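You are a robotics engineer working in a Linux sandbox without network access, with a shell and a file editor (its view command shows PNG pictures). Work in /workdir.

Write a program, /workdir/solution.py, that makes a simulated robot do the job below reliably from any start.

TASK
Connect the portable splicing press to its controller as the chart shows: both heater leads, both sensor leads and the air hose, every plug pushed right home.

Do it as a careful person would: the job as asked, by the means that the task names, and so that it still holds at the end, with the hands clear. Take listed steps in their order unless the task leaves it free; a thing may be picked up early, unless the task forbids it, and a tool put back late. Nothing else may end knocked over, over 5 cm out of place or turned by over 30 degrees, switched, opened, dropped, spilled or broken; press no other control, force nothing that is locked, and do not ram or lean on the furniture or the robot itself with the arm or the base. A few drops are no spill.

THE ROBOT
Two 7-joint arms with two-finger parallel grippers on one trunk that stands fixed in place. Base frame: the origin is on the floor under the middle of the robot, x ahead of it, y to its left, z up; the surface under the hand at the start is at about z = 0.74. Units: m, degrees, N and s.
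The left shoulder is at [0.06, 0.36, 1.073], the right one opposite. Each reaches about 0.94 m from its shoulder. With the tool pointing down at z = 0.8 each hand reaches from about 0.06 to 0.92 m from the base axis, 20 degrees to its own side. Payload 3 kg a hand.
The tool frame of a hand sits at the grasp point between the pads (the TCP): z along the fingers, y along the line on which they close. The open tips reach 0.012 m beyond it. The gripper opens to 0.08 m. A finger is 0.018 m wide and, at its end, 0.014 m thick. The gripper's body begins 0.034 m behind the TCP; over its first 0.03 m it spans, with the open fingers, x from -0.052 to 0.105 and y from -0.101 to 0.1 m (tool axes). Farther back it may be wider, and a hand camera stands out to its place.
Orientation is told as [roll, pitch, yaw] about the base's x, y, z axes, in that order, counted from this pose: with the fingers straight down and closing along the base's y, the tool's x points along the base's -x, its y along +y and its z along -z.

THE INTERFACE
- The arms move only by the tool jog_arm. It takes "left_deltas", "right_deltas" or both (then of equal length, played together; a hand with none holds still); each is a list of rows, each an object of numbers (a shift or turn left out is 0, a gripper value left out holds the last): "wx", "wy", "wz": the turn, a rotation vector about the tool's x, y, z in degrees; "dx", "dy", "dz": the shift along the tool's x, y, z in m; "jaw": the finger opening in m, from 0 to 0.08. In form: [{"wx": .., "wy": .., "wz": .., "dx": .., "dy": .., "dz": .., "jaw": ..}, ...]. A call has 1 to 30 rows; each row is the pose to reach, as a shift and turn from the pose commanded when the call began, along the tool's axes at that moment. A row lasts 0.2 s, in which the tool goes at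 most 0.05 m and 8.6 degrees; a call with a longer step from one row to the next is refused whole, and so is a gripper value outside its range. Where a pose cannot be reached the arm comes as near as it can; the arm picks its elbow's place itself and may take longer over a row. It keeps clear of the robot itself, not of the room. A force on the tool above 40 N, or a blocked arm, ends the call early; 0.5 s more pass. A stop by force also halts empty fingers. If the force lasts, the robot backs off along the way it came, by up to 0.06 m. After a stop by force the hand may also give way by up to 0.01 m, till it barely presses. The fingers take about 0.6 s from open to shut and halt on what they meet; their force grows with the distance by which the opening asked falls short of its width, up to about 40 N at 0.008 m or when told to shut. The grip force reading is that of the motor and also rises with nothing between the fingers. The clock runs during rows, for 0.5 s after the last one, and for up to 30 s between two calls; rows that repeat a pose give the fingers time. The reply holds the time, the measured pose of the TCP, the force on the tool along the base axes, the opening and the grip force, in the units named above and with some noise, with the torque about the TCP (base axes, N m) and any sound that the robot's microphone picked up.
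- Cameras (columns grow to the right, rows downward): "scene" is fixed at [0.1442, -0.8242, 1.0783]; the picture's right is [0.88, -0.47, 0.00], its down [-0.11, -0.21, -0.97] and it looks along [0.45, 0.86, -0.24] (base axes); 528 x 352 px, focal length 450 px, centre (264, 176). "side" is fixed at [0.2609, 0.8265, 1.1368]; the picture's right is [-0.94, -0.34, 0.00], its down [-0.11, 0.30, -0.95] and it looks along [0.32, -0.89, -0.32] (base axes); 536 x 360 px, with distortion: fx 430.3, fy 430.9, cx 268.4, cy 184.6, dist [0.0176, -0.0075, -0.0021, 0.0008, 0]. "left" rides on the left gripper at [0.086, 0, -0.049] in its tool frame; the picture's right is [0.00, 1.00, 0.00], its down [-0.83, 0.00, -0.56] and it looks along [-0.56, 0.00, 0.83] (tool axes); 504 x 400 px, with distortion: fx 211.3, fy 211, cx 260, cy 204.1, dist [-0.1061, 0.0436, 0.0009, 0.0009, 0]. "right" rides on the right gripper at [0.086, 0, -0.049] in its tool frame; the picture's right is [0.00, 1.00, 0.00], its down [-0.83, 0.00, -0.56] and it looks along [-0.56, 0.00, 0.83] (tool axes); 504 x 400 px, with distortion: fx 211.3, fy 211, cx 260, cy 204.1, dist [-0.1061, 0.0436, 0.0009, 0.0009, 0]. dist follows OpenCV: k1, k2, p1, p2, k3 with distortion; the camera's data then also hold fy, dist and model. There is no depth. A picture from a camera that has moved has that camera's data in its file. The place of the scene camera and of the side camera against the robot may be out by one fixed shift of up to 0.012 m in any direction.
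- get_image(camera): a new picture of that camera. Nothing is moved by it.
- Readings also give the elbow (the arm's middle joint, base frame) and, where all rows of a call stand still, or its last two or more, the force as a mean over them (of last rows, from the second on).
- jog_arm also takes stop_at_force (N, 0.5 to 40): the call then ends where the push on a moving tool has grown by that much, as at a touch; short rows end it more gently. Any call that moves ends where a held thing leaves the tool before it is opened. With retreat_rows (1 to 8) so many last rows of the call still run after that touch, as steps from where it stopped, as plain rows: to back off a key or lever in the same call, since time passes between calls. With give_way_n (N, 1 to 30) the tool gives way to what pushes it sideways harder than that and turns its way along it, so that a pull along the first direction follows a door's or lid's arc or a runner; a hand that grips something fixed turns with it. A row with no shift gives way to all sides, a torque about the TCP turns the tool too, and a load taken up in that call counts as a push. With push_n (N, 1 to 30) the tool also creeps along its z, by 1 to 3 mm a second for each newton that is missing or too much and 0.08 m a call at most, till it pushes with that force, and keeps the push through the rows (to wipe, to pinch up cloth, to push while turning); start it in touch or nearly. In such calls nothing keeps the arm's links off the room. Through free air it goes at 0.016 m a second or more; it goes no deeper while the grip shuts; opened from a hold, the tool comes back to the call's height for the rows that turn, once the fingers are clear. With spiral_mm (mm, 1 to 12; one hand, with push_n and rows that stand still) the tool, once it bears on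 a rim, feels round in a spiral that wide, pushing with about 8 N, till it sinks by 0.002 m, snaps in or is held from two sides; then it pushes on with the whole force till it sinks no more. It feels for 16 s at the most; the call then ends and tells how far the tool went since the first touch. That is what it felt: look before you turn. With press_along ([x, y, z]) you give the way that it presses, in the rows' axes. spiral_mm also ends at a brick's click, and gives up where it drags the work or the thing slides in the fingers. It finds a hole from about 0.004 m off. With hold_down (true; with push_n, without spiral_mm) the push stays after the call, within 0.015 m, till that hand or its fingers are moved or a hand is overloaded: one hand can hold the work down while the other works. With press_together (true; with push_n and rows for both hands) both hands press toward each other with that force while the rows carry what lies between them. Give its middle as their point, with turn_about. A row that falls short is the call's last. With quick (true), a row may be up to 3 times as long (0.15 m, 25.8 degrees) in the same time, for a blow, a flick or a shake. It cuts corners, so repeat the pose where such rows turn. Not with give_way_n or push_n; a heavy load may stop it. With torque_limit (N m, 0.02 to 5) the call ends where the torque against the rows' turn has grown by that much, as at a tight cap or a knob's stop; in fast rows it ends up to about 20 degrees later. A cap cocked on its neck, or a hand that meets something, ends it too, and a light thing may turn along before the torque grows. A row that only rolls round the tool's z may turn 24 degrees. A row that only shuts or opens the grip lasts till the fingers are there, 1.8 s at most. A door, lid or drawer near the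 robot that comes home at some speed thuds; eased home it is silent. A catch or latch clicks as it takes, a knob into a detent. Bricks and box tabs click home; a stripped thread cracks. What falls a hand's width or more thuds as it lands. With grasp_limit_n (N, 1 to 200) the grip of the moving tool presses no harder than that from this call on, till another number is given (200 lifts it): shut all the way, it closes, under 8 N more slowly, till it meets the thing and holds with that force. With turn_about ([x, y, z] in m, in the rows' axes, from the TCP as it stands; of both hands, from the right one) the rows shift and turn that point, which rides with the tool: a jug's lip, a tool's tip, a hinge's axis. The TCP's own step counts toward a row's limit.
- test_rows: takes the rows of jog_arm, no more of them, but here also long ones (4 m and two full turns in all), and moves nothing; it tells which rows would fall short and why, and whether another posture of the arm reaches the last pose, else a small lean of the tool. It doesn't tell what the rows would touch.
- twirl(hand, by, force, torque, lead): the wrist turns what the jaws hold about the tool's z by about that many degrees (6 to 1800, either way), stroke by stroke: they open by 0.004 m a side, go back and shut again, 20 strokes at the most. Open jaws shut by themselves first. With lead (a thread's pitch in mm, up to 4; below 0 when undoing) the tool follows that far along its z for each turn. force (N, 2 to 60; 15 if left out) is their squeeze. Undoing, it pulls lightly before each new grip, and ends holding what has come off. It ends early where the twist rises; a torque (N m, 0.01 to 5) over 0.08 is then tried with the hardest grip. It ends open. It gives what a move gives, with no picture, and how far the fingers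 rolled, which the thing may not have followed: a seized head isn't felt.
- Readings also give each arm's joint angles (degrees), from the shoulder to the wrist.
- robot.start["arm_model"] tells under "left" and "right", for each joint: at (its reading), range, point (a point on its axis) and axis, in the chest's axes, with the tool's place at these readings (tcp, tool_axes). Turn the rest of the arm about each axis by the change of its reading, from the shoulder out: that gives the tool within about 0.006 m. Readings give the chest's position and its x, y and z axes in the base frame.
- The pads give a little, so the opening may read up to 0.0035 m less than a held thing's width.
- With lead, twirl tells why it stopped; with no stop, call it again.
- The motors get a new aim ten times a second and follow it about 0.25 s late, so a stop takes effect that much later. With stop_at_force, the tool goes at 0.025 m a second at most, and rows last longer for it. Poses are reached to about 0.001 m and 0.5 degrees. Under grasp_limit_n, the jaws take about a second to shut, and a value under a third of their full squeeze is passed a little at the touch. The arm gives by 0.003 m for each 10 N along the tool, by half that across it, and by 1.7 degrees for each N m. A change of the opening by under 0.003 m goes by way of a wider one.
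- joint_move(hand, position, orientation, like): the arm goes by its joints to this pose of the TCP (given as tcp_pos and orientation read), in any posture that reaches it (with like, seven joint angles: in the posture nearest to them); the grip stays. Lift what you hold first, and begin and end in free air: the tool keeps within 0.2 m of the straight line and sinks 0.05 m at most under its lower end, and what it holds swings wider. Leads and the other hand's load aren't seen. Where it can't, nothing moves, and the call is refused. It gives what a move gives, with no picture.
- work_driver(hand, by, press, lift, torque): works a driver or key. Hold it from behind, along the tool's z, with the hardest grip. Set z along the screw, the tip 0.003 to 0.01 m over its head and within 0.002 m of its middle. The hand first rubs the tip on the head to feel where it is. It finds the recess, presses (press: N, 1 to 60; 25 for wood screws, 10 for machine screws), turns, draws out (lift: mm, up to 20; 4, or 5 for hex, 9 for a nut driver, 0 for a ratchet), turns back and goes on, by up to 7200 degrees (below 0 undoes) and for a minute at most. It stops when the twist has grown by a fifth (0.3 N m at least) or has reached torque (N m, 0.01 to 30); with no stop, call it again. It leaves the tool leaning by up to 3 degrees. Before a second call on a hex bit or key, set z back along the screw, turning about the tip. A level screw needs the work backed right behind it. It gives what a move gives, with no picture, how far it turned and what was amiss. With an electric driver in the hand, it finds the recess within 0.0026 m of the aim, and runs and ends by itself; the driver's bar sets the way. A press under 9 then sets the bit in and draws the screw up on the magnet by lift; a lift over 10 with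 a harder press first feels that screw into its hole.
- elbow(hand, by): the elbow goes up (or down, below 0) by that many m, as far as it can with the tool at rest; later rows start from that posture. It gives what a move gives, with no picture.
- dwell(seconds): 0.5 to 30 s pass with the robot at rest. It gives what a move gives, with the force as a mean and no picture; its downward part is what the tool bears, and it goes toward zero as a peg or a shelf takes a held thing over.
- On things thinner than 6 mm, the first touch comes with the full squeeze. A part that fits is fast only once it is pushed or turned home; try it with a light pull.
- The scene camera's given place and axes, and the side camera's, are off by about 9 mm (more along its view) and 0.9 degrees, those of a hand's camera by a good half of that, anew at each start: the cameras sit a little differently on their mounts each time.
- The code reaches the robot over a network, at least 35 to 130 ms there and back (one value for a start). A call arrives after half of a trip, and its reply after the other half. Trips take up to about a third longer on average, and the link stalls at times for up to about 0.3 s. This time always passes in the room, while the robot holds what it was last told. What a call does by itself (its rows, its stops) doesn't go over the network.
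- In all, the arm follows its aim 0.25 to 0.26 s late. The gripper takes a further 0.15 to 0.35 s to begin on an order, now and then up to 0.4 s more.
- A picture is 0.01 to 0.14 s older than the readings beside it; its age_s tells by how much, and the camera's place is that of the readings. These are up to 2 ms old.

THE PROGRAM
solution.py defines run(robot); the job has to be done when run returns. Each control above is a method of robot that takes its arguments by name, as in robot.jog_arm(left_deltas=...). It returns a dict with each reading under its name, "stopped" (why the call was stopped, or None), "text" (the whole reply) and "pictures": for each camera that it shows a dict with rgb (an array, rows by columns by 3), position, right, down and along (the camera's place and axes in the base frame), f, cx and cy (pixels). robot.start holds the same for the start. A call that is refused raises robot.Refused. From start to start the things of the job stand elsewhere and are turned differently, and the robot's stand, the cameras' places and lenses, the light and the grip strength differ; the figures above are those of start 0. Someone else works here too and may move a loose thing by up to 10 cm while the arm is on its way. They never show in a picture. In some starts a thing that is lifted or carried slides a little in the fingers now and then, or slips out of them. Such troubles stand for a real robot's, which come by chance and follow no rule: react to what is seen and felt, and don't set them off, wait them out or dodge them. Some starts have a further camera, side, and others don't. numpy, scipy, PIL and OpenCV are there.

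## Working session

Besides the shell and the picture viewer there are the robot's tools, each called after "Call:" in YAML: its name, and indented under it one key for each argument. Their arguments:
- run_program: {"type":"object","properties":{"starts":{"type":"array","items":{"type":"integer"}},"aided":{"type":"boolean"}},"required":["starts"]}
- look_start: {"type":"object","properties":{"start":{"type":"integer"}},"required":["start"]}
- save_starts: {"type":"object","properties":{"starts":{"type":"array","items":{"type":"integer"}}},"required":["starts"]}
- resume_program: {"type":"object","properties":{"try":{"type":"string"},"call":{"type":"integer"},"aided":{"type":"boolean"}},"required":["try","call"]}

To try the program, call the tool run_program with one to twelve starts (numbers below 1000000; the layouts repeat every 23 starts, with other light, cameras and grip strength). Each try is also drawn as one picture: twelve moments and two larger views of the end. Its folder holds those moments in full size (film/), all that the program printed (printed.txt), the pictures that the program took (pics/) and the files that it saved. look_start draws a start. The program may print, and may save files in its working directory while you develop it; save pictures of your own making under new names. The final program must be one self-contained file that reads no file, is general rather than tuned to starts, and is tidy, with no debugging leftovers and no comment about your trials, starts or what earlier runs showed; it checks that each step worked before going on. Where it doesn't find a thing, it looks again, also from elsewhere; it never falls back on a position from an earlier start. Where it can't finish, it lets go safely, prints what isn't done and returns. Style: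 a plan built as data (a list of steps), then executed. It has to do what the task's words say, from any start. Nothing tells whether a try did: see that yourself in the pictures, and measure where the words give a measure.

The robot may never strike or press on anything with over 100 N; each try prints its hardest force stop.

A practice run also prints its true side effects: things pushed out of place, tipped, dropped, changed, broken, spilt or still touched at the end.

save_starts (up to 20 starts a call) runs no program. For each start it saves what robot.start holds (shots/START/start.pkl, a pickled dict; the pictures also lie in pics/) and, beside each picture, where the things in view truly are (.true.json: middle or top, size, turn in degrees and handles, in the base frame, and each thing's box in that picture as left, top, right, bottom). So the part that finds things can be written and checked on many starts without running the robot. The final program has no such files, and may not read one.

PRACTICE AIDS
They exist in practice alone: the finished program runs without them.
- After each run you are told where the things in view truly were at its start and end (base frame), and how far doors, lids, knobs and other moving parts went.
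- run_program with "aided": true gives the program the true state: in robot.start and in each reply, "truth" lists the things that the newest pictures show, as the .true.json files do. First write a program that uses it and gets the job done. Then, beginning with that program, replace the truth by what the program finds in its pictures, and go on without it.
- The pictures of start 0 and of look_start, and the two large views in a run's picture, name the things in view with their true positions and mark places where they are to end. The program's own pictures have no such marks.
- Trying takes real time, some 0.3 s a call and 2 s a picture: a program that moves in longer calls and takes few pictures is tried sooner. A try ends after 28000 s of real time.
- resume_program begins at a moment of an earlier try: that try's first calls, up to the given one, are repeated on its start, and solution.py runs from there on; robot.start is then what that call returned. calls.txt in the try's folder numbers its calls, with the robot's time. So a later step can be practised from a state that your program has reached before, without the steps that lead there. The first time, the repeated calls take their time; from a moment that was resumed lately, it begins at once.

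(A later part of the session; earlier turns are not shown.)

```bash
cd /workdir && cat src/p2_plug.py src/p3_arm.py
```

```text
# ---------------------------------------------------------------- finding the leads

def disc(radius):
    return cv2.getStructuringElement(cv2.MORPH_ELLIPSE, (2 * int(round(radius)) + 1,) * 2)


def distance_from(mask, pitch):
    return cv2.distanceTransform((~mask).astype(np.uint8), cv2.DIST_L2, 5) * pitch


class BenchMap:
    """A view redrawn from straight above at the height of the cords, with a mask for each lead.
    Columns run along x, rows along y."""

    def __init__(self, view, middle, size, pitch, bench, obstacles):
        self.view, self.pitch, self.bench = view, pitch, bench
        grid = plane_grid(np.r_[middle[:2], bench + 0.0035], heading(0), heading(90),
                          int(size[0] / pitch), int(size[1] / pitch), pitch)
        self.corner, pixels = grid[0, 0], view.project(grid)
        hidden = np.any([box.hides(view.eye, grid[::2, ::2]) for box in obstacles + view.fingers], axis=0)
        self.seen = view.shows(pixels) & ~np.kron(hidden, np.ones((2, 2), bool))[:len(grid), :grid.shape[1]]
        if self.seen.sum() * pitch ** 2 < 0.002:
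            raise Trouble("the bench is out of sight")
        rgb = view.sample(cv2.GaussianBlur(view.rgb.astype(np.float32), (0, 0), 0.4), pixels, cv2.INTER_CUBIC)
        shown = rgb[self.seen][::7]
        white = np.median(shown[shown.min(axis=1) >= np.percentile(shown.min(axis=1), 60)], axis=0)
        hue, saturation, value = cv2.split(cv2.cvtColor(np.maximum(rgb / white, 1e-3), cv2.COLOR_RGB2HSV))
        light = cv2.morphologyEx(value * self.seen, cv2.MORPH_CLOSE, np.ones((int(0.04 / pitch),) * 2))
        light = np.clip(cv2.blur(light, (int(0.01 / pitch),) * 2), 0.6, 1.05)
        bare = cv2.morphologyEx((self.seen & (saturation < 0.2) & (value > 0.55)).astype(np.uint8), cv2.MORPH_OPEN,
                                np.ones((int(0.012 / pitch),) * 2))
        self.top = np.zeros_like(bare)
        cv2.fillConvexPoly(self.top, cv2.convexHull(cv2.findNonZero(bare)), 1)
        self.top = self.top.astype(bool)
        usable = self.seen & self.top
        self.masks = {colour: usable & (saturation > 0.32) & (value > 0.25) & (abs((hue - lead.hue + 180) % 360 - 180) < 20)
                      for colour, lead in CHART.items() if lead.hue is not None}
        self.dark = usable & (saturation <= 0.32) & (value < 0.6 * light)
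        black = cv2.morphologyEx((self.dark & (value < 0.5 * light)).astype(np.uint8), cv2.MORPH_CLOSE, disc(0.0012 / pitch))
        self.masks["black"] = (black > 0) & (distance_from(~self.seen, pitch) > 0.004)

    def cells(self, points):
        """Where points of the room show in the map, as (column, row)."""
        way = np.asarray(points) - self.view.eye
        flat = self.view.eye + way * ((self.corner[2] - self.view.eye[2]) / np.minimum(way[..., 2:], -1e-3))
        return (flat - self.corner)[..., :2] / self.pitch

    def spots(self, cells, height):
        """The points at this height over the bench that show at these cells."""
        way = self.corner + np.insert(np.asarray(cells, float) * self.pitch, 2, 0, axis=-1) - self.view.eye
        return self.view.eye + way * ((self.bench + height - self.view.eye[2]) / way[..., 2:])

    def read(self, layer, points):
        cells = np.clip(np.round(self.cells(points)).astype(int), 0, np.array(layer.shape[::-1]) - 1)
        return layer[cells[..., 1], cells[..., 0]]

    def silhouette(self, plug):
        cells = self.cells(plug.rims())
        return cells[cv2.convexHull(cells.astype(np.float32), returnPoints=False)[:, 0]]

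    def likeness(self, plug):
        """How well a barrel in this place fills its colour's mask and leaves the surroundings empty."""
        hull = self.silhouette(plug)
        first = np.maximum(hull.min(axis=0) - 0.004 / self.pitch, 0).astype(int)
        last = np.maximum(hull.max(axis=0) + 0.004 / self.pitch, 0).astype(int)
        window = self.masks[plug.colour][first[1]:last[1], first[0]:last[0]]
        if min(window.shape) < 2:
            return 0.0
        drawn = cv2.fillConvexPoly(np.zeros(window.shape, np.uint8), np.round((hull - first) * 16).astype(np.int32), 1, shift=4)
        around = cv2.dilate(drawn, disc(0.004 / self.pitch)) > drawn
        return float(window[drawn > 0].sum() / max(cv2.contourArea(hull.astype(np.float32)), drawn.sum(), 1)
                     - window[around].sum() / max(around.sum(), 1))

    def cord_end(self, plug):
        """How much the plug's rear looks like a black boot with a cord behind it."""
        boot = self.read(self.dark, plug.tail + np.outer([0.001, 0.003, 0.005], plug.axis)).mean()
        fan = np.array([heading(bearing(plug.axis) + 180 + a) for a in range(-40, 41, 4)])
        level = np.r_[plug.tail[:2], (plug.tail[2] + self.corner[2]) / 2]
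        cord = np.mean([self.read(self.masks[plug.colour], level + far * fan).max() for far in (0.008, 0.013, 0.018)])
        return float(boot + cord)

    def edge(self, plug):
        """Outline points of the colour's mask near the barrel."""
        contours = cv2.findContours(self.masks[plug.colour].astype(np.uint8), cv2.RETR_LIST, cv2.CHAIN_APPROX_NONE)[0]
        points = np.vstack([np.zeros((0, 1, 2)), *contours])[:, 0]
        points = points[abs(outside(self.silhouette(plug), points)) < 0.004 / self.pitch]
        covered = ~self.seen | np.any([mask for colour, mask in self.masks.items()
                                       if colour not in (plug.colour, "black")], axis=0)
        return points[distance_from(covered, self.pitch)[points[:, 1].astype(int), points[:, 0].astype(int)] > 0.0015]

    def plugs(self, colour):
        """Every plug of this colour, the likeliest first."""
        lead, found = CHART[colour], []
        bulk = cv2.GaussianBlur(self.masks[colour].astype(np.float32), (0, 0), 0.9 * lead.radius / self.pitch)
        peaks = np.argwhere((bulk > 0.45) & (bulk == cv2.dilate(bulk, np.ones((int(0.02 / self.pitch),) * 2))))
        for cell in sorted(peaks, key=lambda cell: -bulk[tuple(cell)])[:6]:
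            middle = self.spots(cell[::-1], lead.radius)
            if any(distance(middle, other.middle) < 0.015 for other in found):
                continue
            guesses = [Plug(colour, middle + along * heading(a), heading(a))
                       for a in range(0, 180, 15) for along in (0, -0.005, 0.005)]
            plug = fit_plug([self], max(guesses, key=self.likeness))
            plug = max(plug, replace(plug, axis=-plug.axis), key=self.cord_end)
            if self.likeness(plug) > 0.48 and self.cord_end(plug) > 0.6:
                found.append(plug)
        return sorted(found, key=lambda plug: -self.likeness(plug))

    def cord_from(self, plug, length, step=0.01):
        """Points along the cord from the plug's boot on, as far as it can be followed."""
        middle = distance_from(~self.masks[plug.colour], self.pitch)
        points, way = [np.r_[plug.tail[:2], self.corner[2]]], bearing(-plug.axis)
        bends = np.arange(-45, 46, 5)
        while len(points) * step <= length:
            fan = np.array([heading(way + bend) for bend in bends])
            depth = [self.read(middle, points[-1] + far * step * fan) for far in (1, 2)]
            best = np.argmax(depth[0] + 0.5 * depth[1] - abs(bends) * 2e-5)
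            if depth[0][best] == depth[1][best] == 0:
                break
            way += bends[best]
            points.append(points[-1] + step * fan[best])
        return np.array(points)

    def others(self, plug):
        """Mask of every lead but this plug's."""
        mask = np.any([mask for colour, mask in self.masks.items() if colour not in (plug.colour, "black")], axis=0)
        if plug.colour != "black":
            mask |= cv2.morphologyEx(self.masks["black"].astype(np.uint8), cv2.MORPH_OPEN, disc(0.002 / self.pitch)) > 0
        own = np.zeros(mask.shape, np.uint8)
        cv2.fillConvexPoly(own, np.round(self.silhouette(plug)).astype(np.int32), 1)
        cv2.line(own, *np.round(self.cells([plug.tip, plug.tail])).astype(int).tolist(), 1, int(0.009 / self.pitch))
        return mask & (distance_from(own > 0, self.pitch) > 0.0025)


def outside(hull, points):
    """How far points lie outside a convex outline, below zero inside it."""
    sides = unit(np.roll(hull, -1, axis=0) - hull)
    normals = sides[:, ::-1] * [1, -1]
    return (points @ normals.T - (hull * normals).sum(axis=1)).max(axis=1)


def fit_plug(maps, guess, flat=True):
    """Fit the barrel's outline to the edges in these maps; flat keeps it lying on the bench."""
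    def moved(x):
        rise, pitch = (0, 0) if flat else x[3:5]
        middle = np.r_[guess.middle[:2] + x[:2] / 1000, maps[0].bench + guess.lead.radius + rise / 1000]
        return Plug(guess.colour, middle, unit(heading(bearing(guess.axis) + x[2]) + UP * np.tan(np.radians(pitch))))

    def misses(x, edges):
        plug, rows = moved(x), [x * np.r_[0.01, 0.01, 0.01, 0.05, 0.02, np.ones(len(maps))]]
        for k, (top, edge) in enumerate(zip(maps, edges)):
            pixel = distance(top.view.eye, plug.middle) / top.view.focal[0] / top.pitch
            rows.append(outside(top.silhouette(plug), edge) / pixel - x[5 + k])
        return np.concatenate(rows)

    x = np.zeros(5 + len(maps))
    for scale in (1.0, 0.4) if flat else (3.0, 1.5, 0.5):
        edges = [top.edge(moved(x)) for top in maps]
        x = least_squares(lambda y: misses(y - 100, edges), x + 100, loss="cauchy", f_scale=scale, diff_step=1e-4,
                          max_nfev=25).x - 100
    return moved(x)


# ---------------------------------------------------------------- the hand's shape

LEVEL = np.diag([-1.0, 1.0, -1.0])
CAMERA = Pose(np.array([0.086, 0, -0.049]), axes([-0.5624, 0, 0.8269], [0, 1, 0]))
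OPEN = 0.08


def outline(low, high, step=0.012):
    """Points along the edges of a box."""
    lines = [np.linspace(a, b, int(np.ceil((b - a) / step)) + 1) for a, b in zip(low, high)]
    points = np.stack(np.meshgrid(*lines), axis=-1).reshape(-1, 3)
    return points[(np.isclose(points, low) | np.isclose(points, high)).sum(axis=1) >= 2]


HAND_BODY = np.array([((-0.020, -0.101, -0.060), (0.020, 0.101, -0.034)),
                      ((-0.026, -0.103, -0.088), (0.026, 0.103, -0.060)),
                      ((-0.032, -0.104, -0.100), (0.032, 0.104, -0.088)),
                      ((-0.052, -0.020, -0.080), (-0.020, 0.020, -0.044)),
                      ((0.075, -0.014, -0.070), (0.100, 0.014, -0.044)),
                      ((-0.050, -0.050, -0.220), (0.050, 0.050, -0.110))])
FINGER = np.array([((-0.009, 0, -0.022), (0.009, 0.014, 0.012)), ((-0.011, 0.008, -0.034), (0.011, 0.026, -0.022))])


@lru_cache(maxsize=None)
def hand_shape(jaw_mm):
    """The hand as boxes in the tool frame, and points along their edges."""
    finger = FINGER + [0, jaw_mm / 2000, 0]
    boxes = np.vstack([HAND_BODY, finger, np.sort(finger * [1, -1, 1], axis=1)])
    return boxes, np.vstack([outline(low, high) for low, high in boxes])


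def own_shadow(pose, jaw):
    """Boxes round the parts of the hand that its own camera sees."""
    boxes = [Box(pose, (-0.02, -0.2, -0.06), (0.03, 0.2, -0.029))]
    for side in (1, -1):
        for inner, outer, back, front in ((-0.004, 0.017, -0.014, 0.015), (0.003, 0.032, -0.04, -0.002)):
            low, high = sorted(side * (jaw / 2 + np.array([inner, outer])))
            boxes.append(Box(pose, (-0.012, low, back), (0.012, high, front)))
    return boxes


def tool_frame(facing, lean):
    """Tool axes from above, with the camera looking along facing and the fingers leaning that way."""
    return turn(UP * facing) @ turn([0, -lean, 0]) @ LEVEL


def camera_at(eye, facing=0.0, lean=0.0):
    frame = tool_frame(facing, lean)
    return Pose(eye - frame @ CAMERA.position, frame)


def viewpoint(target, azimuth, elevation, reach, roll=0.0):
    """Tool pose that puts the target in the middle of the hand camera's picture."""
    along = heading(azimuth) * np.cos(np.radians(elevation)) - UP * np.sin(np.radians(elevation))
    frame = axes(along, np.cross(UP, heading(azimuth))) @ turn([0, 0, roll]) @ CAMERA.frame.T
    return Pose(target - reach * along - frame @ CAMERA.position, frame)


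# ---------------------------------------------------------------- the robot

class Trouble(Exception):
    """Something did not turn out as planned."""


class Link:
    """The robot's controls, its latest readings and everything it has heard."""

    def __init__(self, robot):
        self.robot, self.readings, self.sounds = robot, robot.start, []

    def call(self, control, **arguments):
        try:
            reply = getattr(self.robot, control)(**arguments)
        except self.robot.Refused as refusal:
            raise Trouble(f"{control} was refused: {refusal}")
        if "left_tcp_pos" in reply:
            self.readings = reply
        for line in re.findall(r"heard: (.*)", reply["text"]):
            self.sounds += re.findall(r"[a-z]+", line)
        return reply


class Arm:
    def __init__(self, link, hand):
        self.link, self.hand, self.mount = link, hand, np.zeros(6)
        self.outward = 1 if hand == "left" else -1

    def reading(self, name):
        return np.array(self.link.readings[f"{self.hand}_{name}"], float)

    @property
    def pose(self):
        return Pose(self.reading("tcp_pos"),
                    Rotation.from_euler("xyz", self.reading("orientation"), degrees=True).as_matrix() @ LEVEL)

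    @property
    def width(self):
        return float(self.reading("gripper_width"))

    def rows(self, poses, jaw=None):
        here, grip = self.pose, {} if jaw is None else {"jaw": float(jaw)}
        moves = [np.r_[here.local(pose.position), turn_of(here.frame.T @ pose.frame)] for pose in poses]
        return [dict(zip(("dx", "dy", "dz", "wx", "wy", "wz"), move.tolist()), **grip) for move in moves]

    def jog(self, rows, **options):
        """Play the rows; the answer tells why they were stopped, if they were."""
        return self.link.call("jog_arm", **{f"{self.hand}_deltas": rows}, **options)["stopped"]

    def reaches(self, *waypoints):
        reply = self.link.call("test_rows", **{f"{self.hand}_deltas": self.rows(waypoints)})
        return "every row is in reach" in reply["text"]

    def play(self, poses, jaw, step, rest, **options):
        """Go through closely spaced poses, as many to a row as step allows."""
        last, picked = self.pose, []
        for pose, following in zip(poses, poses[1:] + [None]):
            if following is None or len(last.steps_to(following, step, 8)) > 1:
                picked += last.steps_to(pose, 0.048, 8.3)
                last = pose
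        picked += picked[-1:] * rest
        for first in range(0, len(picked), 30):
            stopped = self.jog(self.rows(picked[first:first + 30], jaw), **options)
            if stopped:
                return stopped
        return None

    def follow(self, *waypoints, jaw=None, step=0.04, rest=0, **options):
        poses = [self.pose]
        for waypoint in waypoints:
            poses += poses[-1].steps_to(waypoint, step, 8)
        return self.play(poses[1:], jaw, step, rest, **options)

    def settle(self, pose, within=0.0005):
        for _ in range(3):
            if distance(self.pose.position, pose.position) > within:
                self.follow(pose, rest=1)

    def set_jaw(self, jaw):
        self.jog([{"jaw": float(jaw)}] * 2)

    def look(self):
        picture = self.link.call("get_image", camera=self.hand)["pictures"][self.hand]
        return View(picture, self.hand, self.mount, own_shadow(self.pose, self.width))
```

```bash
cd /workdir && cat src/p4_plan.py src/z_dev.py mk.py tr.sh
```

```text
# ---------------------------------------------------------------- planning

ROOMY = 0.02


class Space:
    """The machines and plugs that a hand has to keep clear of."""

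    def __init__(self, machines, plugs, stub=0.0):
        self.bench = float(np.mean([machine.origin[2] for machine in machines] or [BENCH_Z]))
        self.machines, self.plugs = machines, plugs
        self.boxes = [box for machine in machines for box in machine.boxes()]
        balls = [np.c_[box.corners(), np.zeros(8)] for box in self.boxes]
        for plug in plugs:
            lead = plug.lead
            balls.append(np.c_[plug.at(np.linspace(-0.5, 0.5, 4) * (lead.barrel - lead.radius)), np.full(4, lead.radius)])
            balls.append(np.c_[[plug.tip, *np.linspace(plug.tail, plug.tail - stub * plug.axis, 4)], np.full(5, 0.005)])
        self.balls = np.vstack([(0, 0, 0, 0), *balls])

    def including(self, plugs):
        return Space(self.machines, self.plugs + plugs)

    def clearance(self, pose, jaw, held=None):
        boxes, points = hand_shape(int(round(jaw * 1000)))
        if held is not None:
            points = np.vstack([points, held.world(outline((-0.01, -0.01, -0.01), (0.01, 0.01, PIN)))])
        points = pose.world(points)
        near = box_gaps(pose.local(self.balls[:, :3])[:, None], boxes[:, 0], boxes[:, 1]).min(axis=1) - self.balls[:, 3]
        return float(min([near.min()] + [box.gap(points).min() for box in self.boxes]))

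    def headroom(self, pose, jaw):
        """Height of the hand's lowest point over the bench."""
        return float(pose.world(hand_shape(int(round(jaw * 1000)))[1])[:, 2].min() - self.bench)

    def route(self, start, goal, jaw, held=None, floor=0.0):
        """The quickest clear way, as a list of (pose, whether it is tight there), at least as high as floor."""
        ends = [start, goal]
        least = min([ROOMY / 2] + [self.clearance(pose, jaw, held) - 0.001 for pose in ends])
        lowest = min([0.03] + [self.headroom(pose, jaw) - 0.002 for pose in ends])
        ways = [ends] if floor <= min(pose.position[2] for pose in ends) else []
        level = max(start.position[2], goal.position[2], floor)
        for rise, *backs in product((0, 0.04, 0.08, 0.13, 0.19), (0, 0.06, 0.12), (0, 0.06, 0.12)):
            ways.append([start, *(end.raised_to(level + rise).shifted([-back, 0, 0]) for end, back in zip(ends, backs)), goal])
        ways = [[step for a, b in zip(way, way[1:]) for step in a.steps_to(b, 0.015, 7.5)] for way in ways]
        best, best_cost = None, np.inf
        for steps in sorted(ways, key=len):
            cost, tight = len(steps), []
            for pose in steps:
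                gap = self.clearance(pose, jaw, held)
                tight.append(gap < ROOMY)
                cost += np.inf if gap < least or self.headroom(pose, jaw) < lowest else 8 * tight[-1]
                if cost >= best_cost:
                    break
            else:
                best, best_cost = list(zip(steps, tight)), cost
        if best is None:
            raise Trouble("there is no clear way for the hand")
        return best


@dataclass
class Grip:
    """A way to take hold of a lead; aligned is how its plug lies once the fingers have shut."""
    pose: Pose
    jaw: float
    facing: float
    aligned: Plug
    radius: float
    firm: bool
    cost: float


def grip_on(plug, point, axis, radius, facing, lean, margin, bench):
    """The grip round a point of a lead that runs along axis there."""
    frame, skew = tool_frame(facing, lean), wrapped(facing - bearing(axis), 180)
    slant, tilt = np.radians(min(abs(skew), 80)), np.radians(lean)
    rise = max(bench + 0.0008 + 0.012 * np.cos(tilt) + 0.009 * abs(np.sin(tilt)) - point[2], 0.004)
    position = point + rise * (UP - np.tan(tilt) * heading(facing))
    jaw = min(OPEN, 2 * (radius / np.cos(slant) + 0.014 * np.tan(slant)) + margin)
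    way = turn(UP * skew) @ axis
    aligned = Plug(plug.colour, point + way * ((plug.middle - point) @ axis), way)
    strain = max(abs(wrapped(facing)) - 95, 0) / 30
    return Grip(Pose(position, frame), jaw, facing, aligned, radius, False,
                (skew / 40) ** 2 + strain + 0.3 * (margin < 0.01))


def clutter(grip, top, others):
    """How much of the ground between and under the fingers other leads take up."""
    pad = grip.pose.world([0, 0, 0.008])
    ground = plane_grid(np.r_[pad[:2], top.corner[2]], heading(grip.facing), heading(grip.facing + 90),
                        12, int((grip.jaw + 0.03) / 0.002), 0.002)
    return float(top.read(others, ground).sum() * 0.002 ** 2 / (0.024 * 0.007))


def ranked(grips, space, top, others, tried):
    """Those grips for which there is room, the best first."""
    usable = []
    for grip in grips:
        gap = min(space.clearance(grip.pose.shifted(UP * rise), grip.jaw) for rise in (0, 0.03))
        if gap > 0.004:
            again = sum(distance(grip.pose.position, other.pose.position) < 0.008
                        and abs(wrapped(grip.facing - other.facing)) < 12 for other in tried)
            cost = grip.cost + max(0.015 - gap, 0) * 60 + 2 * again + (3 * clutter(grip, top, others) if top else 0)
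            usable.append(replace(grip, cost=cost))
    return sorted(usable, key=lambda grip: grip.cost)


def firm_grips(plug, machine, lean, bench, skews=(0, -10, 10, -20, 20, -30, 30)):
    """Grips with which this plug can go into the machine."""
    lean += np.sign(lean) * min(np.degrees(np.arcsin(plug.axis[2])), 0)
    if machine.name == "press":
        point, facing = plug.at(plug.lead.barrel / 2 - 0.0085 - 0.44 * plug.lead.barrel), bearing(plug.axis)
    else:
        point, facing = plug.at(plug.lead.barrel / 2 - 0.016), bearing(-plug.axis)
    return [replace(grip_on(plug, point, plug.axis, plug.lead.radius, facing + skew, lean, margin, bench), firm=True)
            for skew in skews for margin in (0.013, 0.008)]


def loose_grips(plug, top):
    """Grips on the barrel or on the cord that are good enough to move the plug elsewhere."""
    places, cord = [(plug.middle, plug.axis, plug.lead.radius, 90, 2.0)], top.cord_from(plug, 0.11)
    for k in range(2, len(cord) - 1, 2):
        places.append((np.r_[cord[k, :2], top.bench + plug.lead.cord_radius], unit(cord[k - 1] - cord[k + 1]), plug.lead.cord_radius, 50, 3 + 0.15 * k))
    grips = []
    for (point, axis, radius, most, cost), facing, lean in product(places, range(-90, 121, 15), (0, 30, -30)):
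        if abs(wrapped(facing - bearing(axis), 180)) <= most:
            grip = grip_on(plug, point, axis, radius, facing, lean, 0.011, top.bench)
            grips.append(replace(grip, cost=cost + 0.8 * grip.cost + abs(lean) / 100))
    return grips


def seatings(space, machine, colour, held):
    """Tool poses that have the held plug home in its socket, with their clearances; the best first."""
    found = []
    for roll in range(-45, 46, 5):
        pose, jaw = machine.home(colour, roll).carrying(held), 2 * CHART[colour].radius + 0.008
        gap = min(space.clearance(pose.shifted(-back * machine.inward), jaw) for back in (0, 0.02, 0.04))
        found.append((pose, min(gap, space.headroom(pose, jaw)), roll))
    return [(pose, gap) for pose, gap, roll in sorted(found, key=lambda f: abs(f[2]) * 1e-4 - min(f[1], 0.012))]


def lean_for(space, machine, colour):
    """The fingers' lean with which the hand has most room at this socket."""
    def room(lean):
        plug = Plug(colour, UP * (space.bench + CHART[colour].radius), heading(0))
        grip = firm_grips(plug, machine, lean, space.bench)[0]
        return min(seatings(space, machine, colour, grip.pose.sees(grip.aligned.pose))[0][1], 0.008)

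    return 30 if machine.name == "press" else max((-39, -35, -31, -27), key=room)


def resting_places(top, plug, machine, anchor):
    """Free places on the bench where this plug could lie, the best first; anchor is where its other end is fast.
    A good place neither drags the cord along, nor bows it, nor lays it across others."""
    outward, found = OUTWARD[machine.name], []
    free = distance_from(top.others(plug) | ~top.seen, top.pitch)
    inland = distance_from(~top.top, top.pitch)
    cord = top.cord_from(plug, 0.2)
    root = cord[-1] - heading(90 * outward) * (0.2 - 0.01 * len(cord))
    foreign = [mask for colour, mask in top.masks.items() if colour != plug.colour]
    front = min(low[0] for low, _ in BLOCKS[machine.name])
    for depth, side, slew in product(np.arange(0.04, 0.23, 0.01), np.arange(-0.06, 0.31, 0.02), (0, 15, 30)):
        middle = machine.pose.world([front - depth, side * outward, plug.lead.radius])
        laid = Plug(plug.colour, middle, heading(machine.yaw + 90 * outward - slew))
        line = laid.at(np.linspace(-0.035, 0.025, 7))
        room = top.read(free, line).min()
        if room < 0.012 or top.read(inland, line).min() < 0.06 or (anchor is not None and distance(anchor, middle) > CORD - 0.08):
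            continue
        crossed = sum(top.read(mask, np.linspace(laid.tail, root, 100)[:70]).sum() > 1 for mask in foreign)
        pull = distance(middle, root) - distance(plug.middle, root)
        strain = max(-pull, 0) * 20 + max(pull, 0) * (12 if anchor is None else -3)
        bend = abs(wrapped(bearing(laid.axis) - bearing(middle - root)))
        found.append((8 * distance(middle, plug.middle) + strain + 80 * max(0.033 - room, 0) + 0.5 * crossed + bend / 150, laid))
    return [laid for _, laid in sorted(found, key=lambda f: f[0])]


import pickle, time, traceback
RESUME=%RESUME%
ONLY=%ONLY%
LOG=[]; TR=open('trace.txt','w'); N=[RESUME['n'] if RESUME else 0]; JOB=[None]; TAG=['']
def note(*a):
    print('%4d %6.1f'%(N[0],JOB[0].link.readings['time']),*a,file=TR,flush=True)
def r3(v,k=3): return np.round(np.asarray(v,float),k).tolist()
def state():
    j=JOB[0]
    return dict(n=N[0],machines={k:(m.origin.tolist(),float(m.yaw)) for k,m in j.machines.items()},mounts={h:a.mount.tolist() for h,a in j.arms.items()},seated=sorted(j.seated),parked=sorted(j.parked))
_call=Link.call
def call(self,control,**k):
    N[0]+=1; r=_call(self,control,**k)
    if control=='get_image':
        p=r['pictures'][k['camera']]
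        LOG.append(dict(state(),tag=TAG[0],hand=k['camera'],pic={a:b for a,b in p.items() if a!='rgb'},read={a:b for a,b in self.readings.items() if a not in('pictures','text','truth')},truth=r.get('truth')))
    if control=='test_rows' and 'every row is in reach' not in r['text']: note('   test:',r['text'][:150].replace('\n',' '))
    if r.get('stopped') or 'heard' in r['text']:
        h='left' if 'left_deltas' in k else 'right'
        note('   stop:',str(r.get('stopped'))[:110],re.findall('heard: (.*)',r['text']),r[h+'_tcp_pos'],r[h+'_ft_force'])
    return r
Link.call=call
def wrap(cls,name,before=None,after=None):
    f=getattr(cls,name)
    def g(self,*a,**k):
        if before: before(self,*a,**k)
        try: r=f(self,*a,**k)
        except Trouble as t:
            if not getattr(t,'told',0): note('  TROUBLE',name,t); t.told=1
            raise
        if after: after(self,r,*a,**k)
        return r
    g.__name__=name; setattr(cls,name,g)
def pl(p): return '%s %s %.0f'%(p.colour,r3(p.middle[:2]),bearing(p.axis))+(' PITCH %.0f z%.0f'%(np.degrees(np.arcsin(p.axis[2])),(p.middle[2]-0.74-p.lead.radius)*1e3) if abs(p.axis[2])>1e-6 else '')
def gr(g,p): return 'firm' *g.firm+' r%.1f face %.0f skew %.0f lean %.0f jaw %.0f cost %.1f'%(g.radius*1e3,g.facing,wrapped(g.facing-bearing(p.axis),180),np.degrees(np.arcsin(g.pose.frame[:,2]@heading(g.facing))),g.jaw*1e3,g.cost)
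def tag(t): TAG[0]=t
wrap(Job,'overview',lambda s,name,*a:tag('over'))
wrap(Job,'close_look',lambda s,arm,p,*a:tag('close '+p.colour))
wrap(Job,'choose_grip',None,lambda s,g,arm,top,p,*a:note('  grip',pl(p),gr(g,p),[(t['tilt'],round((t['centre'][2]-.74-p.lead.radius)*1e3)) for t in LOG[-1]['truth'] or [] if 'plug' in t['name'] and t['name'].startswith(p.colour) and distance(t['centre'],p.middle)<0.03]))
wrap(Job,'pick',None,lambda s,r,name,*a:note('  picked firm=%s w %.1f'%(r[0].firm,s.arms[HAND_FOR[name]].width*1e3),r3(r[1].position*1e3,1)))
wrap(Job,'lay_down',None,lambda s,r,name,*a:note('  laid',r3(s.arms[HAND_FOR[name]].pose.position[:2]),'face %.0f'%bearing(-s.arms[HAND_FOR[name]].pose.frame[:,0])))
def ins(s,r,name,c,held,*_):
    a=s.arms[HAND_FOR[name]]; m=s.machines[name]; d=a.pose.world(held.position)-m.socket(c)
    note('  insert',r,'off(mm) lat/up/in',r3([d@v*1e3 for v in(*m.face_axes(),m.inward)],1),'w %.1f'%(a.width*1e3),'q',r3(a.reading('joint angles'),0))
CUR={}
def probe(s,name,c,held,what):
    a=s.arms[HAND_FOR[name]]; tag(what+' '+c); a.look(); l=LOG[-1]; l['held']=(held.position,held.frame); lead=CHART[c]
    T=[t for t in l['truth'] or [] if t['name'].startswith(c) and 'plug' in t['name']]
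    if not T: return
    t=min(T,key=lambda t:distance(t['centre'],a.pose.position)); d=held.local(a.pose.local(t['centre']))*1e3+[0,0,lead.barrel*500-1.5]
    note('   %s up/lat/fwd'%what,r3(d,0),'tilt',t['tilt'])
def ins0(s,name,c,held,*_): CUR.update(name=name,c=c,held=held); probe(s,name,c,held,'lifted')
wrap(Job,'insert',ins0,ins)
wrap(Job,'push',lambda s,arm,m,sp:sp>1 and probe(s,*CUR.values(),'mouth'),lambda s,r,*a:r or probe(s,*CUR.values(),'jam'))
for _n in('travel','find_plug','let_go'): wrap(Job,_n)
def run(robot):
    job=JOB[0]=Job(robot); plan=PLAN; t0=time.time(); bad=[]
    if RESUME:
        job.machines={k:Machine(k,np.array(o),y) for k,(o,y) in RESUME['machines'].items()}; job.seated=set(RESUME['seated']); job.parked=set(RESUME['parked'])
        for h,m in RESUME['mounts'].items(): job.arms[h].mount=np.array(m)
    try:
        for k,(step,*a) in enumerate(PLAN):
            if (RESUME and k<RESUME['step']) or (ONLY and k>=ONLY): continue
            note('STEP',k,step.__name__,*[x for x in a if isinstance(x,str)]); LOG.append(dict(state(),step=k))
            try: getattr(job,step.__name__)(*a)
            except Trouble as t: note('FAILED',t); print('FAILED',k,t); bad.append(k)
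            if bad: break
    except Exception: print(traceback.format_exc()[-900:])
    finally:
        note('END'); print('seated',len(job.seated),'pops',job.link.sounds.count('pop'),'real %.0f'%(time.time()-t0))
        pickle.dump(LOG,open('log.pkl','wb'))
def print(*a,_p=print,**k):
    if 'file' in k or 'trying again' not in str(a[0]): _p(*a,**k)
"""mk.py [final] [only=N] [resume=RUN:STEP]"""
import sys,glob,pickle
src=''.join(open(f).read() for f in sorted(glob.glob('/workdir/src/p[0-9]_*.py')))
o=dict(a.split('=') for a in sys.argv[1:] if '=' in a); res=None
if 'resume' in o:
    r,k=o['resume'].split(':'); L=pickle.load(open(sorted(glob.glob('/workdir/runs/%s*'%r))[-1]+'/log.pkl','rb'))
    res=[l for l in L if l.get('step')==int(k)][0]; print('resume at call',res['n'])
if 'final' not in sys.argv:
    src+=open('/workdir/src/z_dev.py').read().replace('%RESUME%',repr(res)).replace('%ONLY%',o.get('only','0'))
    if 'extra' in o: src+=open('/workdir/src/'+o['extra']).read()
open('/workdir/solution.py','w').write(src); compile(src,'s','exec')
#!/bin/bash
# tr.sh RUN [from_call] [to_call]
d=$(ls -d /workdir/runs/$1* | tail -1)
awk -v a=${2:-0} -v b=${3:-99999} '$1>=a && $1<=b' $d/trace.txt | grep -v 'test:' | grep -v "stop:.*\['snap'\]" | sed -E 's/ q \[.*//; s/stop: stopped in row [0-9]+ \([a-z]+ hand\): /stop: /; s/it sank and bears[^[]*/SANK /; s/the force on the tool changed[^[]*/touch /; s/off\(mm\) lat\/up\/in//; s/^ +//; s/ +/ /g; s/, /,/g' | cut -d' ' -f1,3- | cut -c1-150
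```

```bash
cd /workdir && cat src/p5_job.py dev.py sh.py
```

```text
# ---------------------------------------------------------------- the job

SEARCH_SPOTS = [(0.5, 0.18, 1.02), (0.62, 0.18, 1.02), (0.42, 0.15, 1.0), (0.72, 0.12, 1.02), (0.55, 0.3, 1.02), (0.55, 0.02, 1.02)]
SURVEY_VIEWS = {"press": [(0, 45, 0.36, 0), (-30, 40, 0.22, -35), (0, 25, 0.19, 0), (30, 40, 0.22, 35)],
                "controller": [(0, 45, 0.36, 0), (-45, 65, 0.22, 0), (0, 35, 0.18, 0), (45, 65, 0.22, 0)]}
OVERVIEWS = [(-0.28, 0.08, 0.29), (-0.22, 0.24, 0.27), (-0.26, -0.08, 0.27), (-0.08, 0.22, 0.29), (-0.33, 0.12, 0.22)]
TRAVEL_HEIGHT = 0.2
USUAL_LEAN = {"press": 30, "controller": -39}
ORDER = {"press": ["yellow", "green", "black", "blue", "red"], "controller": ["red", "black", "blue", "green", "yellow"]}


class Job:
    def __init__(self, robot):
        self.link = Link(robot)
        self.arms = {hand: Arm(self.link, hand) for hand in ("left", "right")}
        self.machines, self.sightings, self.seated, self.parked = {}, [], set(), set()

    # -------- moving

    def space(self, filled=()):
        """As it is now, or as it will be once these sockets are filled too, with stiff cords standing off them."""
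        plugs = [self.machines[name].seated_plug(colour) for name, colour in sorted(self.seated | set(filled))]
        return Space(list(self.machines.values()), plugs, 0.04 if filled else 0.0)

    def arm_for(self, name):
        """The arm that works at this machine, with the other one out of its way."""
        for hand in set(self.arms) - self.parked - {HAND_FOR[name]}:
            self.park(hand)
        self.parked.discard(HAND_FOR[name])
        return self.arms[HAND_FOR[name]]

    def park(self, hand):
        arm = self.arms[hand]
        self.travel(arm, Pose(np.array([0.36, 0.5 * arm.outward, 1.06]), LEVEL), jaw=OPEN)
        self.parked.add(hand)

    def travel(self, arm, goal, jaw=None, held=None, height=TRAVEL_HEIGHT, rest=1):
        """Go by a clear way at this height over the bench or more, feeling ahead where it is tight."""
        space = self.space()
        way = space.route(arm.pose, goal, max(arm.width, jaw or 0), held, space.bench + height)
        for tight, stretch in groupby(way, key=lambda step: step[1]):
            poses = [pose for pose, _ in stretch]
            options = {"stop_at_force": 15} if tight else {}
            if arm.play(poses, jaw, 0.015 if tight else 0.03 if held else 0.045, rest * (poses[-1] is way[-1][0]), **options):
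                raise Trouble("the hand met something on its way")
        if distance(arm.pose.position, goal.position) > 0.01:
            raise Trouble("the arm fell short of its goal")

    # -------- looking

    def locate(self, name):
        """Find the machine in the hand camera's picture, looking from elsewhere if need be."""
        arm = self.arm_for(name)
        for spot in [None] + SEARCH_SPOTS:
            if spot:
                arm.follow(arm.pose.raised_to(1.0), Pose(np.multiply(spot, [1, arm.outward, 1]), LEVEL), rest=1)
            found = find_machine(arm.look(), name, BENCH_Z, 5 if spot is None else 4)
            if found:
                self.machines[name] = found
                return
        raise Trouble(f"the {name} was not found")

    def survey(self, name):
        """Sight the machine's sockets from several sides."""
        arm = self.arm_for(name)
        for _ in range(3):
            self.locate(name)
            machine, sightings = self.machines[name], []
            for azimuth, elevation, reach, roll in SURVEY_VIEWS[name]:
                arm.follow(viewpoint(machine.middle, machine.yaw + azimuth, elevation, reach, roll), rest=2)
                view = arm.look()
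                pixels = match_sockets(view, machine, 0.016)
                if len(pixels) < 3:
                    break
                sightings.append((view, name, pixels))
            else:
                self.sightings += sightings
                return
        raise Trouble(f"the {name}'s sockets do not show clearly")

    def calibrate(self):
        mounts, self.machines, miss = calibrate(self.sightings, self.machines)
        if miss > 0.4:
            raise Trouble("the views of the sockets do not agree")
        for hand, mount in mounts.items():
            self.arms[hand].mount = mount

    def map(self, view, middle, size, pitch):
        space = self.space()
        return BenchMap(view, middle, size, pitch, space.bench, space.boxes + [plug.box(0.004) for plug in space.plugs])

    def overview(self, name, spot=OVERVIEWS[0]):
        arm, machine = self.arm_for(name), self.machines[name]
        self.travel(arm, camera_at(machine.pose.world(np.multiply(spot, [1, arm.outward, 1]))), jaw=OPEN)
        view = arm.look()
        return self.map(view, view.eye + [0.19, 0, 0], (0.56, 0.72), 0.001)

    def own_end(self, top, name, colour):
        """Of the loose plugs of this colour in view, the one meant for this machine."""
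        outward, plugs = OUTWARD[name], top.plugs(colour)[:2]
        if not any(seated == colour for _, seated in self.seated):
            between = np.mean([machine.origin[1] for machine in self.machines.values()])
            plugs = [plug for plug in plugs if (plug.middle[1] - between + 0.1 * plug.axis[1]) * outward > 0]
        return plugs[0] if plugs else None

    def find_plug(self, name, colour):
        for spot in OVERVIEWS:
            top = self.overview(name, spot)
            plug = self.own_end(top, name, colour)
            if plug:
                return top, plug
        raise Trouble(f"the {colour} plug was not found")

    def look_at(self, arm, plug, poses):
        """A map round the plug from the first of these poses that the hand can take, and the plug in it."""
        space = self.space()
        pose = next((pose for pose in poses if space.clearance(pose, OPEN) > ROOMY and arm.reaches(pose)), arm.pose)
        self.travel(arm, pose, jaw=OPEN, height=0.1, rest=2)
        near = self.map(arm.look(), plug.middle, (0.26, 0.26), 0.0006)
        return near, next((other for other in near.plugs(plug.colour) if distance(other.middle, plug.middle) < 0.025), None)

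    def close_look(self, arm, plug, attempt):
        """The plug from the side and from above, which also tells whether it lies flat."""
        across = float(np.clip(wrapped(bearing(plug.axis) + 90, 180), -50, 50))
        side, from_side = self.look_at(arm, plug, [viewpoint(plug.middle, facing, elevation, reach)
                                                   for elevation, reach in ((40, 0.21), (45, 0.26), (55, 0.22))
                                                   for facing in (across, 0, across + 30, across - 30)])
        near, from_above = self.look_at(arm, plug, [
            camera_at(plug.middle + UP * height - back * heading(facing), facing, lean)
            for back, height, lean in ((0.0, 0.19, -15), (0.04, 0.22, -10), (0.07, 0.26, 0), (0.14, 0.26, 0))
            for facing in np.roll([across, across + 35, across - 35], -attempt)])
        if from_above is None:
            raise Trouble(f"the {plug.colour} plug is not where it was")
        if from_side and distance(from_side.middle, from_above.middle) < 0.025:
            tilted = fit_plug([near, side], from_above, flat=False)
            if abs(tilted.axis[2]) > 0.07 or tilted.middle[2] > from_above.middle[2] + 0.002:
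                return near, tilted
        return near, from_above

    # -------- handling plugs

    def loose_plugs(self, top, but):
        return [plug for colour in CHART for plug in top.plugs(colour) if distance(plug.middle, but.middle) > 0.012]

    def choose_grip(self, arm, top, plug, name, loose, tried, firm):
        machine, space = self.machines[name], self.space()
        grips = loose_grips(plug, top)
        if firm:
            grips += firm_grips(plug, machine, lean_for(space.including(loose), machine, plug.colour), space.bench)
        for grip in ranked(grips, space.including(loose), top, top.others(plug), tried)[:25]:
            if arm.reaches(grip.pose.shifted(UP * 0.1), grip.pose):
                return grip
        raise Trouble(f"there is no room to grip the {plug.colour} plug")

    def pick(self, name, top, plug, tried, firm):
        """Take hold of the plug and lift it. Gives the grip and the plug's pose in the tool's frame."""
        arm, loose = self.arm_for(name), self.loose_plugs(top, plug)
        near, plug = self.close_look(arm, plug, len(tried))
        grip = self.choose_grip(arm, near, plug, name, loose, tried, firm)
        tried.append(grip)
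        above = grip.pose.shifted(UP * 0.024)
        self.travel(arm, above, jaw=grip.jaw, height=0.11)
        arm.settle(above)
        arm.follow(grip.pose, step=0.006, rest=1, stop_at_force=6)
        short = arm.pose.position[2] - grip.pose.position[2]
        if short > max(1.2 * grip.radius, 0.004):
            raise Trouble(f"the fingers did not get down round the {plug.colour} plug")
        arm.set_jaw(0)
        crosswise = arm.width > 2 * grip.radius + 0.008
        held = arm.pose.sees((plug if crosswise else grip.aligned).pose)
        arm.follow(arm.pose.shifted(UP * 0.028), step=0.014)
        if arm.width < grip.radius:
            raise Trouble(f"the fingers missed the {plug.colour} plug")
        return replace(grip, firm=grip.firm and short < grip.radius - 0.003 and self.holds(arm, plug.colour)), held

    def holds(self, arm, colour):
        return abs(arm.width - (2 * CHART[colour].radius - 0.0013)) < 0.0015

    def ready_grip(self, name, plug, space):
        """The grip that takes this plug straight to its socket with room to spare, if there is one."""
        grips = firm_grips(plug, self.machines[name], USUAL_LEAN[name], space.bench, (-15, 0))[::2]
        return grips[0] if all(space.clearance(grip.pose, grip.jaw) > 0.012 for grip in grips) else None

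    def lay_down(self, name, top, plug, grip, held, filled=()):
        """Put the held plug where it can be gripped well, also once these sockets are filled."""
        arm, machine = self.arm_for(name), self.machines[name]
        anchors = [self.machines[other].socket(colour) for other, colour in self.seated if colour == plug.colour]
        loose = self.loose_plugs(top, plug)
        space, later = self.space().including(loose), self.space(filled).including(loose)
        places = ((laid.pose.carrying(held), self.ready_grip(name, laid, later))
                  for laid in resting_places(top, plug, machine, anchors[0] if anchors else None))
        places = ((down, ready) for down, ready in places if ready and space.clearance(down, grip.jaw) > 0.008)
        down = next((down for down, ready in islice(places, 20)
                     if arm.reaches(down.shifted(UP * 0.03), down) and arm.reaches(ready.pose.shifted(UP * 0.1), ready.pose)), grip.pose)
        self.travel(arm, down.shifted(UP * 0.025), held=held, height=0, rest=0)
        arm.follow(down.shifted(UP * 0.001), step=0.008, rest=1, stop_at_force=5)
        arm.set_jaw(min(OPEN, arm.width + 0.012))
        arm.follow(arm.pose.shifted(UP * 0.04), step=0.02)

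    def insert(self, name, colour, held, loose):
        """Carry the plug to its socket and push it home. Tells whether it snapped in."""
        arm, machine = self.arm_for(name), self.machines[name]
        for home, gap in seatings(self.space().including(loose), machine, colour, held)[:8]:
            hover = home.shifted(-machine.inward * (PIN + 0.025))
            if gap > -0.003 and arm.reaches(hover, home):
                break
        else:
            return False
        self.travel(arm, hover, held=held, height=0.07)
        mouth = home.shifted(-machine.inward * (PIN + 0.005))
        for spiral in (6, 10):
            if not self.holds(arm, colour):
                return False
            if not arm.follow(mouth, step=0.006, rest=1, stop_at_force=5):
                arm.settle(mouth)
            if self.push(arm, machine, spiral):
                return True
            if (home.position - arm.pose.position) @ machine.inward < PIN / 2:
                arm.set_jaw(arm.width + 0.005)
                arm.set_jaw(0)
                if self.push(arm, machine, 1):
                    return True
            arm.follow(arm.pose.shifted(machine.inward * ((hover.position - arm.pose.position) @ machine.inward)), step=0.008)
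        return False

    def push(self, arm, machine, spiral):
        heard = len(self.link.sounds)
        arm.jog([{}] * 3, push_n=20, spiral_mm=spiral, press_along=(arm.pose.frame.T @ machine.inward).tolist())
        return "snap" in self.link.sounds[heard:]

    def let_go(self, arm):
        arm.set_jaw(min(OPEN, arm.width + 0.009))
        back = arm.pose.shifted(arm.pose.frame[:, 2] * -0.04)
        arm.follow(back, step=0.01, stop_at_force=12)

    def recover(self, arm):
        """Free the hand after a mishap."""
        arm.set_jaw(min(OPEN, arm.width + 0.012))
        arm.follow(arm.pose.shifted(UP * 0.03 - heading(0) * 0.005), step=0.01, stop_at_force=15)

    def shut_in(self, top, name, colour):
        """A plug whose turn comes later and that would by then be out of the hand's reach, if there is one."""
        order = ORDER[name]
        for k in range(order.index(colour) + 1, len(order)):
            plug, filled = self.own_end(top, name, order[k]), [(name, earlier) for earlier in order[:k]]
            if plug is None:
                continue
            firm = firm_grips(plug, self.machines[name], USUAL_LEAN[name], top.bench)
            sure = [grip for grip in loose_grips(plug, top) if grip.radius == plug.lead.radius and grip.cost < 3.6]
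            if not ranked(firm, self.space(filled), None, None, []) and not ranked(sure, self.space([(name, colour)]), None, None, []):
                return plug, filled
        return None

    def connect(self, name, colour):
        arm, tried, moved = self.arm_for(name), [], []
        for _ in range(10):
            try:
                top, plug = self.find_plug(name, colour)
                awkward = len(moved) < 3 and self.shut_in(top, name, colour)
                if awkward:
                    self.lay_down(name, top, awkward[0], *self.pick(name, top, awkward[0], moved, False), awkward[1])
                    continue
                grip, held = self.pick(name, top, plug, tried, True)
                if grip.firm and self.insert(name, colour, held, self.loose_plugs(top, plug)):
                    self.seated.add((name, colour))
                    self.let_go(arm)
                    return
                self.lay_down(name, top, plug, grip, held)
            except Trouble as trouble:
                print(f"{trouble}; trying again")
                self.recover(arm)
        raise Trouble(f"the {colour} plug would not go into the {name}")


PLAN = [
    (Job.survey, "press"),
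    (Job.survey, "controller"),
    (Job.calibrate,),
    *[(Job.connect, name, colour) for name, order in ORDER.items() for colour in order],
    (Job.park, "right"),
]


def run(robot):
    job = Job(robot)
    for step, *arguments in PLAN:
        try:
            step(job, *arguments)
        except Trouble as trouble:
            print(f"{step.__name__}: {trouble}")
import glob,pickle,time,os,sys
for _f in sorted(glob.glob('/workdir/src/p[0-9]_*.py')): exec(compile(open(_f).read(),_f,'exec'))
import tl
np.set_printoptions(precision=4,suppress=True,linewidth=200)
ALL=pickle.load(open('/workdir/truth_all.pkl','rb'))
def rundir(n): return sorted(glob.glob('/workdir/runs/%s*'%n))[-1]
def log(n): return pickle.load(open(rundir(n)+'/log.pkl','rb'))
class Fake:
    start={}
def revive(n,call):
    """job and view of a logged picture"""
    l=next(l for l in tl.pics(n) if l['n']>=call); j=Job(Fake); j.link.readings=l['read']
    j.machines={k:Machine(k,np.array(o),y) for k,(o,y) in l['machines'].items()}; j.seated=set(l['seated'])
    a=j.arms[l['hand']]; a.mount=np.array(l['mounts'][l['hand']])
    pic=dict(l['pic'],rgb=cv2.imread(l['file'])[...,::-1].copy())
    return j,View(pic,l['hand'],a.mount,own_shadow(a.pose,a.width)),l
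COL=dict(red=(255,0,0),black=(0,0,0),blue=(0,0,255),green=(0,200,0),yellow=(255,255,0))
def draw(t,plugs=(),lines=()):
    im=np.full(t.seen.shape+(3,),120,np.uint8); im[t.top]=170; im[t.seen&t.top]=230; im[t.dark]=70
    for c,m in t.masks.items(): im[m]=COL[c]
    for p in plugs:
        cv2.polylines(im,[t.silhouette(p).round().astype(np.int32)],True,(255,0,255)); cv2.line(im,*[tuple(t.cells(q).round().astype(int).tolist()) for q in(p.middle,p.at(0.035))],(255,0,255))
    for l in lines: cv2.polylines(im,[t.cells(l).round().astype(np.int32)],False,(0,255,255))
    return np.ascontiguousarray(im.transpose(1,0,2)[::-1,::-1])
def true_plugs(l,colour):
    out=[]
    for t in l.get('truth') or []:
        if t['name'].startswith(colour) and 'plug' in t['name']: out.append(t)
    return out
"""sh.py RUN [call...]  : shows the hand pictures nearest after these calls"""
import sys
from tl import *
ims=[]
for a in sys.argv[1:]:
    if '_' in a: L=pics(a); continue
    l=next(l for l in L if l['n']>=int(a)); im=cv2.imread(l['file'])[::-1,::-1,::-1].copy()[30:]
    cv2.putText(im,'%d %s %s'%(l['n'],l['hand'][0],l['tag']),(5,im.shape[0]-8),0,0.6,(255,0,255),2); ims.append(im)
save('a',grid(ims,4 if len(ims)>6 else 3 if len(ims)>4 else 2))
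```

```bash
cd /workdir && ./tr.sh 012_start28 30 130; echo; ./tr.sh 012_start25 0 60; ls runs/012_start28* runs/012_start28*/pics | head -60; cat tl.py
```

```text
30 grip yellow [0.517,0.352] 91 firm r7.0 face 91 skew 0 lean 30 jaw 27 cost 1.9 [(90,0)]
37 picked firm=True w 13.1 [-18.4,0.3,21.4]
38 lifted up/lat/fwd [2.0,0.0,-0.0] tilt 92
45 mouth up/lat/fwd [3.0,0.0,0.0] tilt 91
46 insert True [-0.1,-3.0,0.4] w 12.8
48 STEP 4 connect press green
57 grip green [0.443,0.275] 95 firm r7.0 face 95 skew 0 lean 30 jaw 27 cost 0.0 [(90,0)]
64 picked firm=True w 12.6 [-17.2,0.2,21.1]
65 lifted up/lat/fwd [0.0,1.0,-1.0] tilt 90
71 mouth up/lat/fwd [0.0,-0.0,-0.0] tilt 90
72 insert True [-0.3,-1.0,1.5] w 12.6
74 STEP 5 connect press black
84 TROUBLE find_plug the black plug was not found
96 TROUBLE find_plug the black plug was not found
108 TROUBLE find_plug the black plug was not found
120 TROUBLE find_plug the black plug was not found

0 STEP 0 survey press
10 STEP 1 survey controller
22 STEP 2 calibrate
22 STEP 3 connect press yellow
33 TROUBLE find_plug the yellow plug was not found
45 TROUBLE find_plug the yellow plug was not found
57 TROUBLE find_plug the yellow plug was not found
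runs/012_start28:
calls.txt
film
film.png
log.pkl
pics
printed.txt
solution.py
trace.txt

runs/012_start28/pics:
000_left.json
000_left.png
000_right.json
000_right.png
000_scene.json
000_scene.png
000_side.json
000_side.png
002_left.json
002_left.png
005_left.json
005_left.png
007_left.json
007_left.png
009_left.json
009_left.png
012_left.json
012_left.png
014_right.json
014_right.png
017_right.json
017_right.png
019_right.json
019_right.png
021_right.json
021_right.png
024_right.json
024_right.png
028_left.json
028_left.png
031_left.json
031_left.png
035_left.json
035_left.png
046_left.json
046_left.png
054_left.json
054_left.png
061_left.json
061_left.png
064_left.json
064_left.png
068_left.json
068_left.png
079_left.json
079_left.png
086_left.json
086_left.png
093_left.json
import pickle, json, numpy as np, cv2, glob, os
def load(s): return pickle.load(open(f'/workdir/shots/{s}/start.pkl','rb'))
def truth(s):
    out={}
    for f in glob.glob(f'/workdir/shots/{s}/pics/*.true.json'):
        for t in json.load(open(f))['things']:
            out[(t['name'],tuple(t['centre']))]=t
    return list(out.values())
def up(im,k): return cv2.resize(im,None,fx=k,fy=k,interpolation=cv2.INTER_CUBIC)
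def save(n,im): cv2.imwrite('/workdir/v/'+n+'.png',np.ascontiguousarray(im[...,::-1]) if im.ndim==3 else im)
def grid(ims,cols):
    h=max(i.shape[0] for i in ims); w=max(i.shape[1] for i in ims)
    rows=(len(ims)+cols-1)//cols
    o=np.zeros((rows*h,cols*w,3),np.uint8)
    for k,i in enumerate(ims):
        if i.ndim==2: i=np.dstack([i]*3)
        o[k//cols*h:k//cols*h+i.shape[0],k%cols*w:k%cols*w+i.shape[1]]=i
    return o
class Cam:
    def __init__(s,p):
        s.rgb=p['rgb']; s.o=np.array(p['position'],float)
        from scipy.spatial.transform import Rotation as Rot
        s.R=Rot.from_matrix(np.column_stack([p['right'],p['down'],p['along']])).as_matrix()
        s.K=np.array([[p['f'],0,p['cx']],[0,p.get('fy',p['f']),p['cy']],[0,0,1.]]); s.d=np.array(p.get('dist',np.zeros(5)),float)
    def proj(s,P):
        c=(np.asarray(P,float)-s.o)@s.R; x=c[...,0]/c[...,2]; y=c[...,1]/c[...,2]; r=x*x+y*y
        k1,k2,p1,p2,k3=s.d; g=1+r*(k1+r*(k2+r*k3))
        return np.stack([s.K[0,0]*(x*g+2*p1*x*y+p2*(r+2*x*x))+s.K[0,2],s.K[1,1]*(y*g+p1*(r+2*y*y)+2*p2*x*y)+s.K[1,2]],-1)
    def ray(s,uv):
        n=cv2.undistortPointsIter(np.asarray(uv,float).reshape(-1,1,2),s.K,s.d,None,None,(3,30,1e-9)).reshape(-1,2)
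        v=np.c_[n,np.ones(len(n))]@s.R.T
        return v/np.linalg.norm(v,axis=1,keepdims=True)
    def ortho(s,o,u,v,w,h,res):
        a,b=np.meshgrid((np.arange(w)-(w-1)/2)*res,(np.arange(h)-(h-1)/2)*res)
        m=s.proj(np.array(o)+a[...,None]*np.array(u)+b[...,None]*np.array(v)).astype(np.float32)
        return cv2.remap(s.rgb,m[...,0],m[...,1],cv2.INTER_CUBIC)
def ruler(im,step):
    im=im.copy(); h,w=im.shape[:2]
    for k in range(-100,100):
        x=int(round((w-1)/2+k*step)); y=int(round((h-1)/2+k*step))
        L=20 if k%5==0 else 8
        cv2.line(im,(x,0),(x,L),(255,0,255)); cv2.line(im,(0,y),(L,y),(255,0,255))
    return im
def pics(run):
    run=sorted(glob.glob('/workdir/runs/%s*'%run))[-1]
    L=[l for l in pickle.load(open(run+'/log.pkl','rb')) if 'pic' in l]
    F=sorted((f for f in glob.glob(run+'/pics/*.png') if not os.path.basename(f).startswith('000')),key=lambda f:int(os.path.basename(f).split('_')[0]))
    for l,f in zip(L,F[len(F)-len(L):]): l['file']=f
    return L
```

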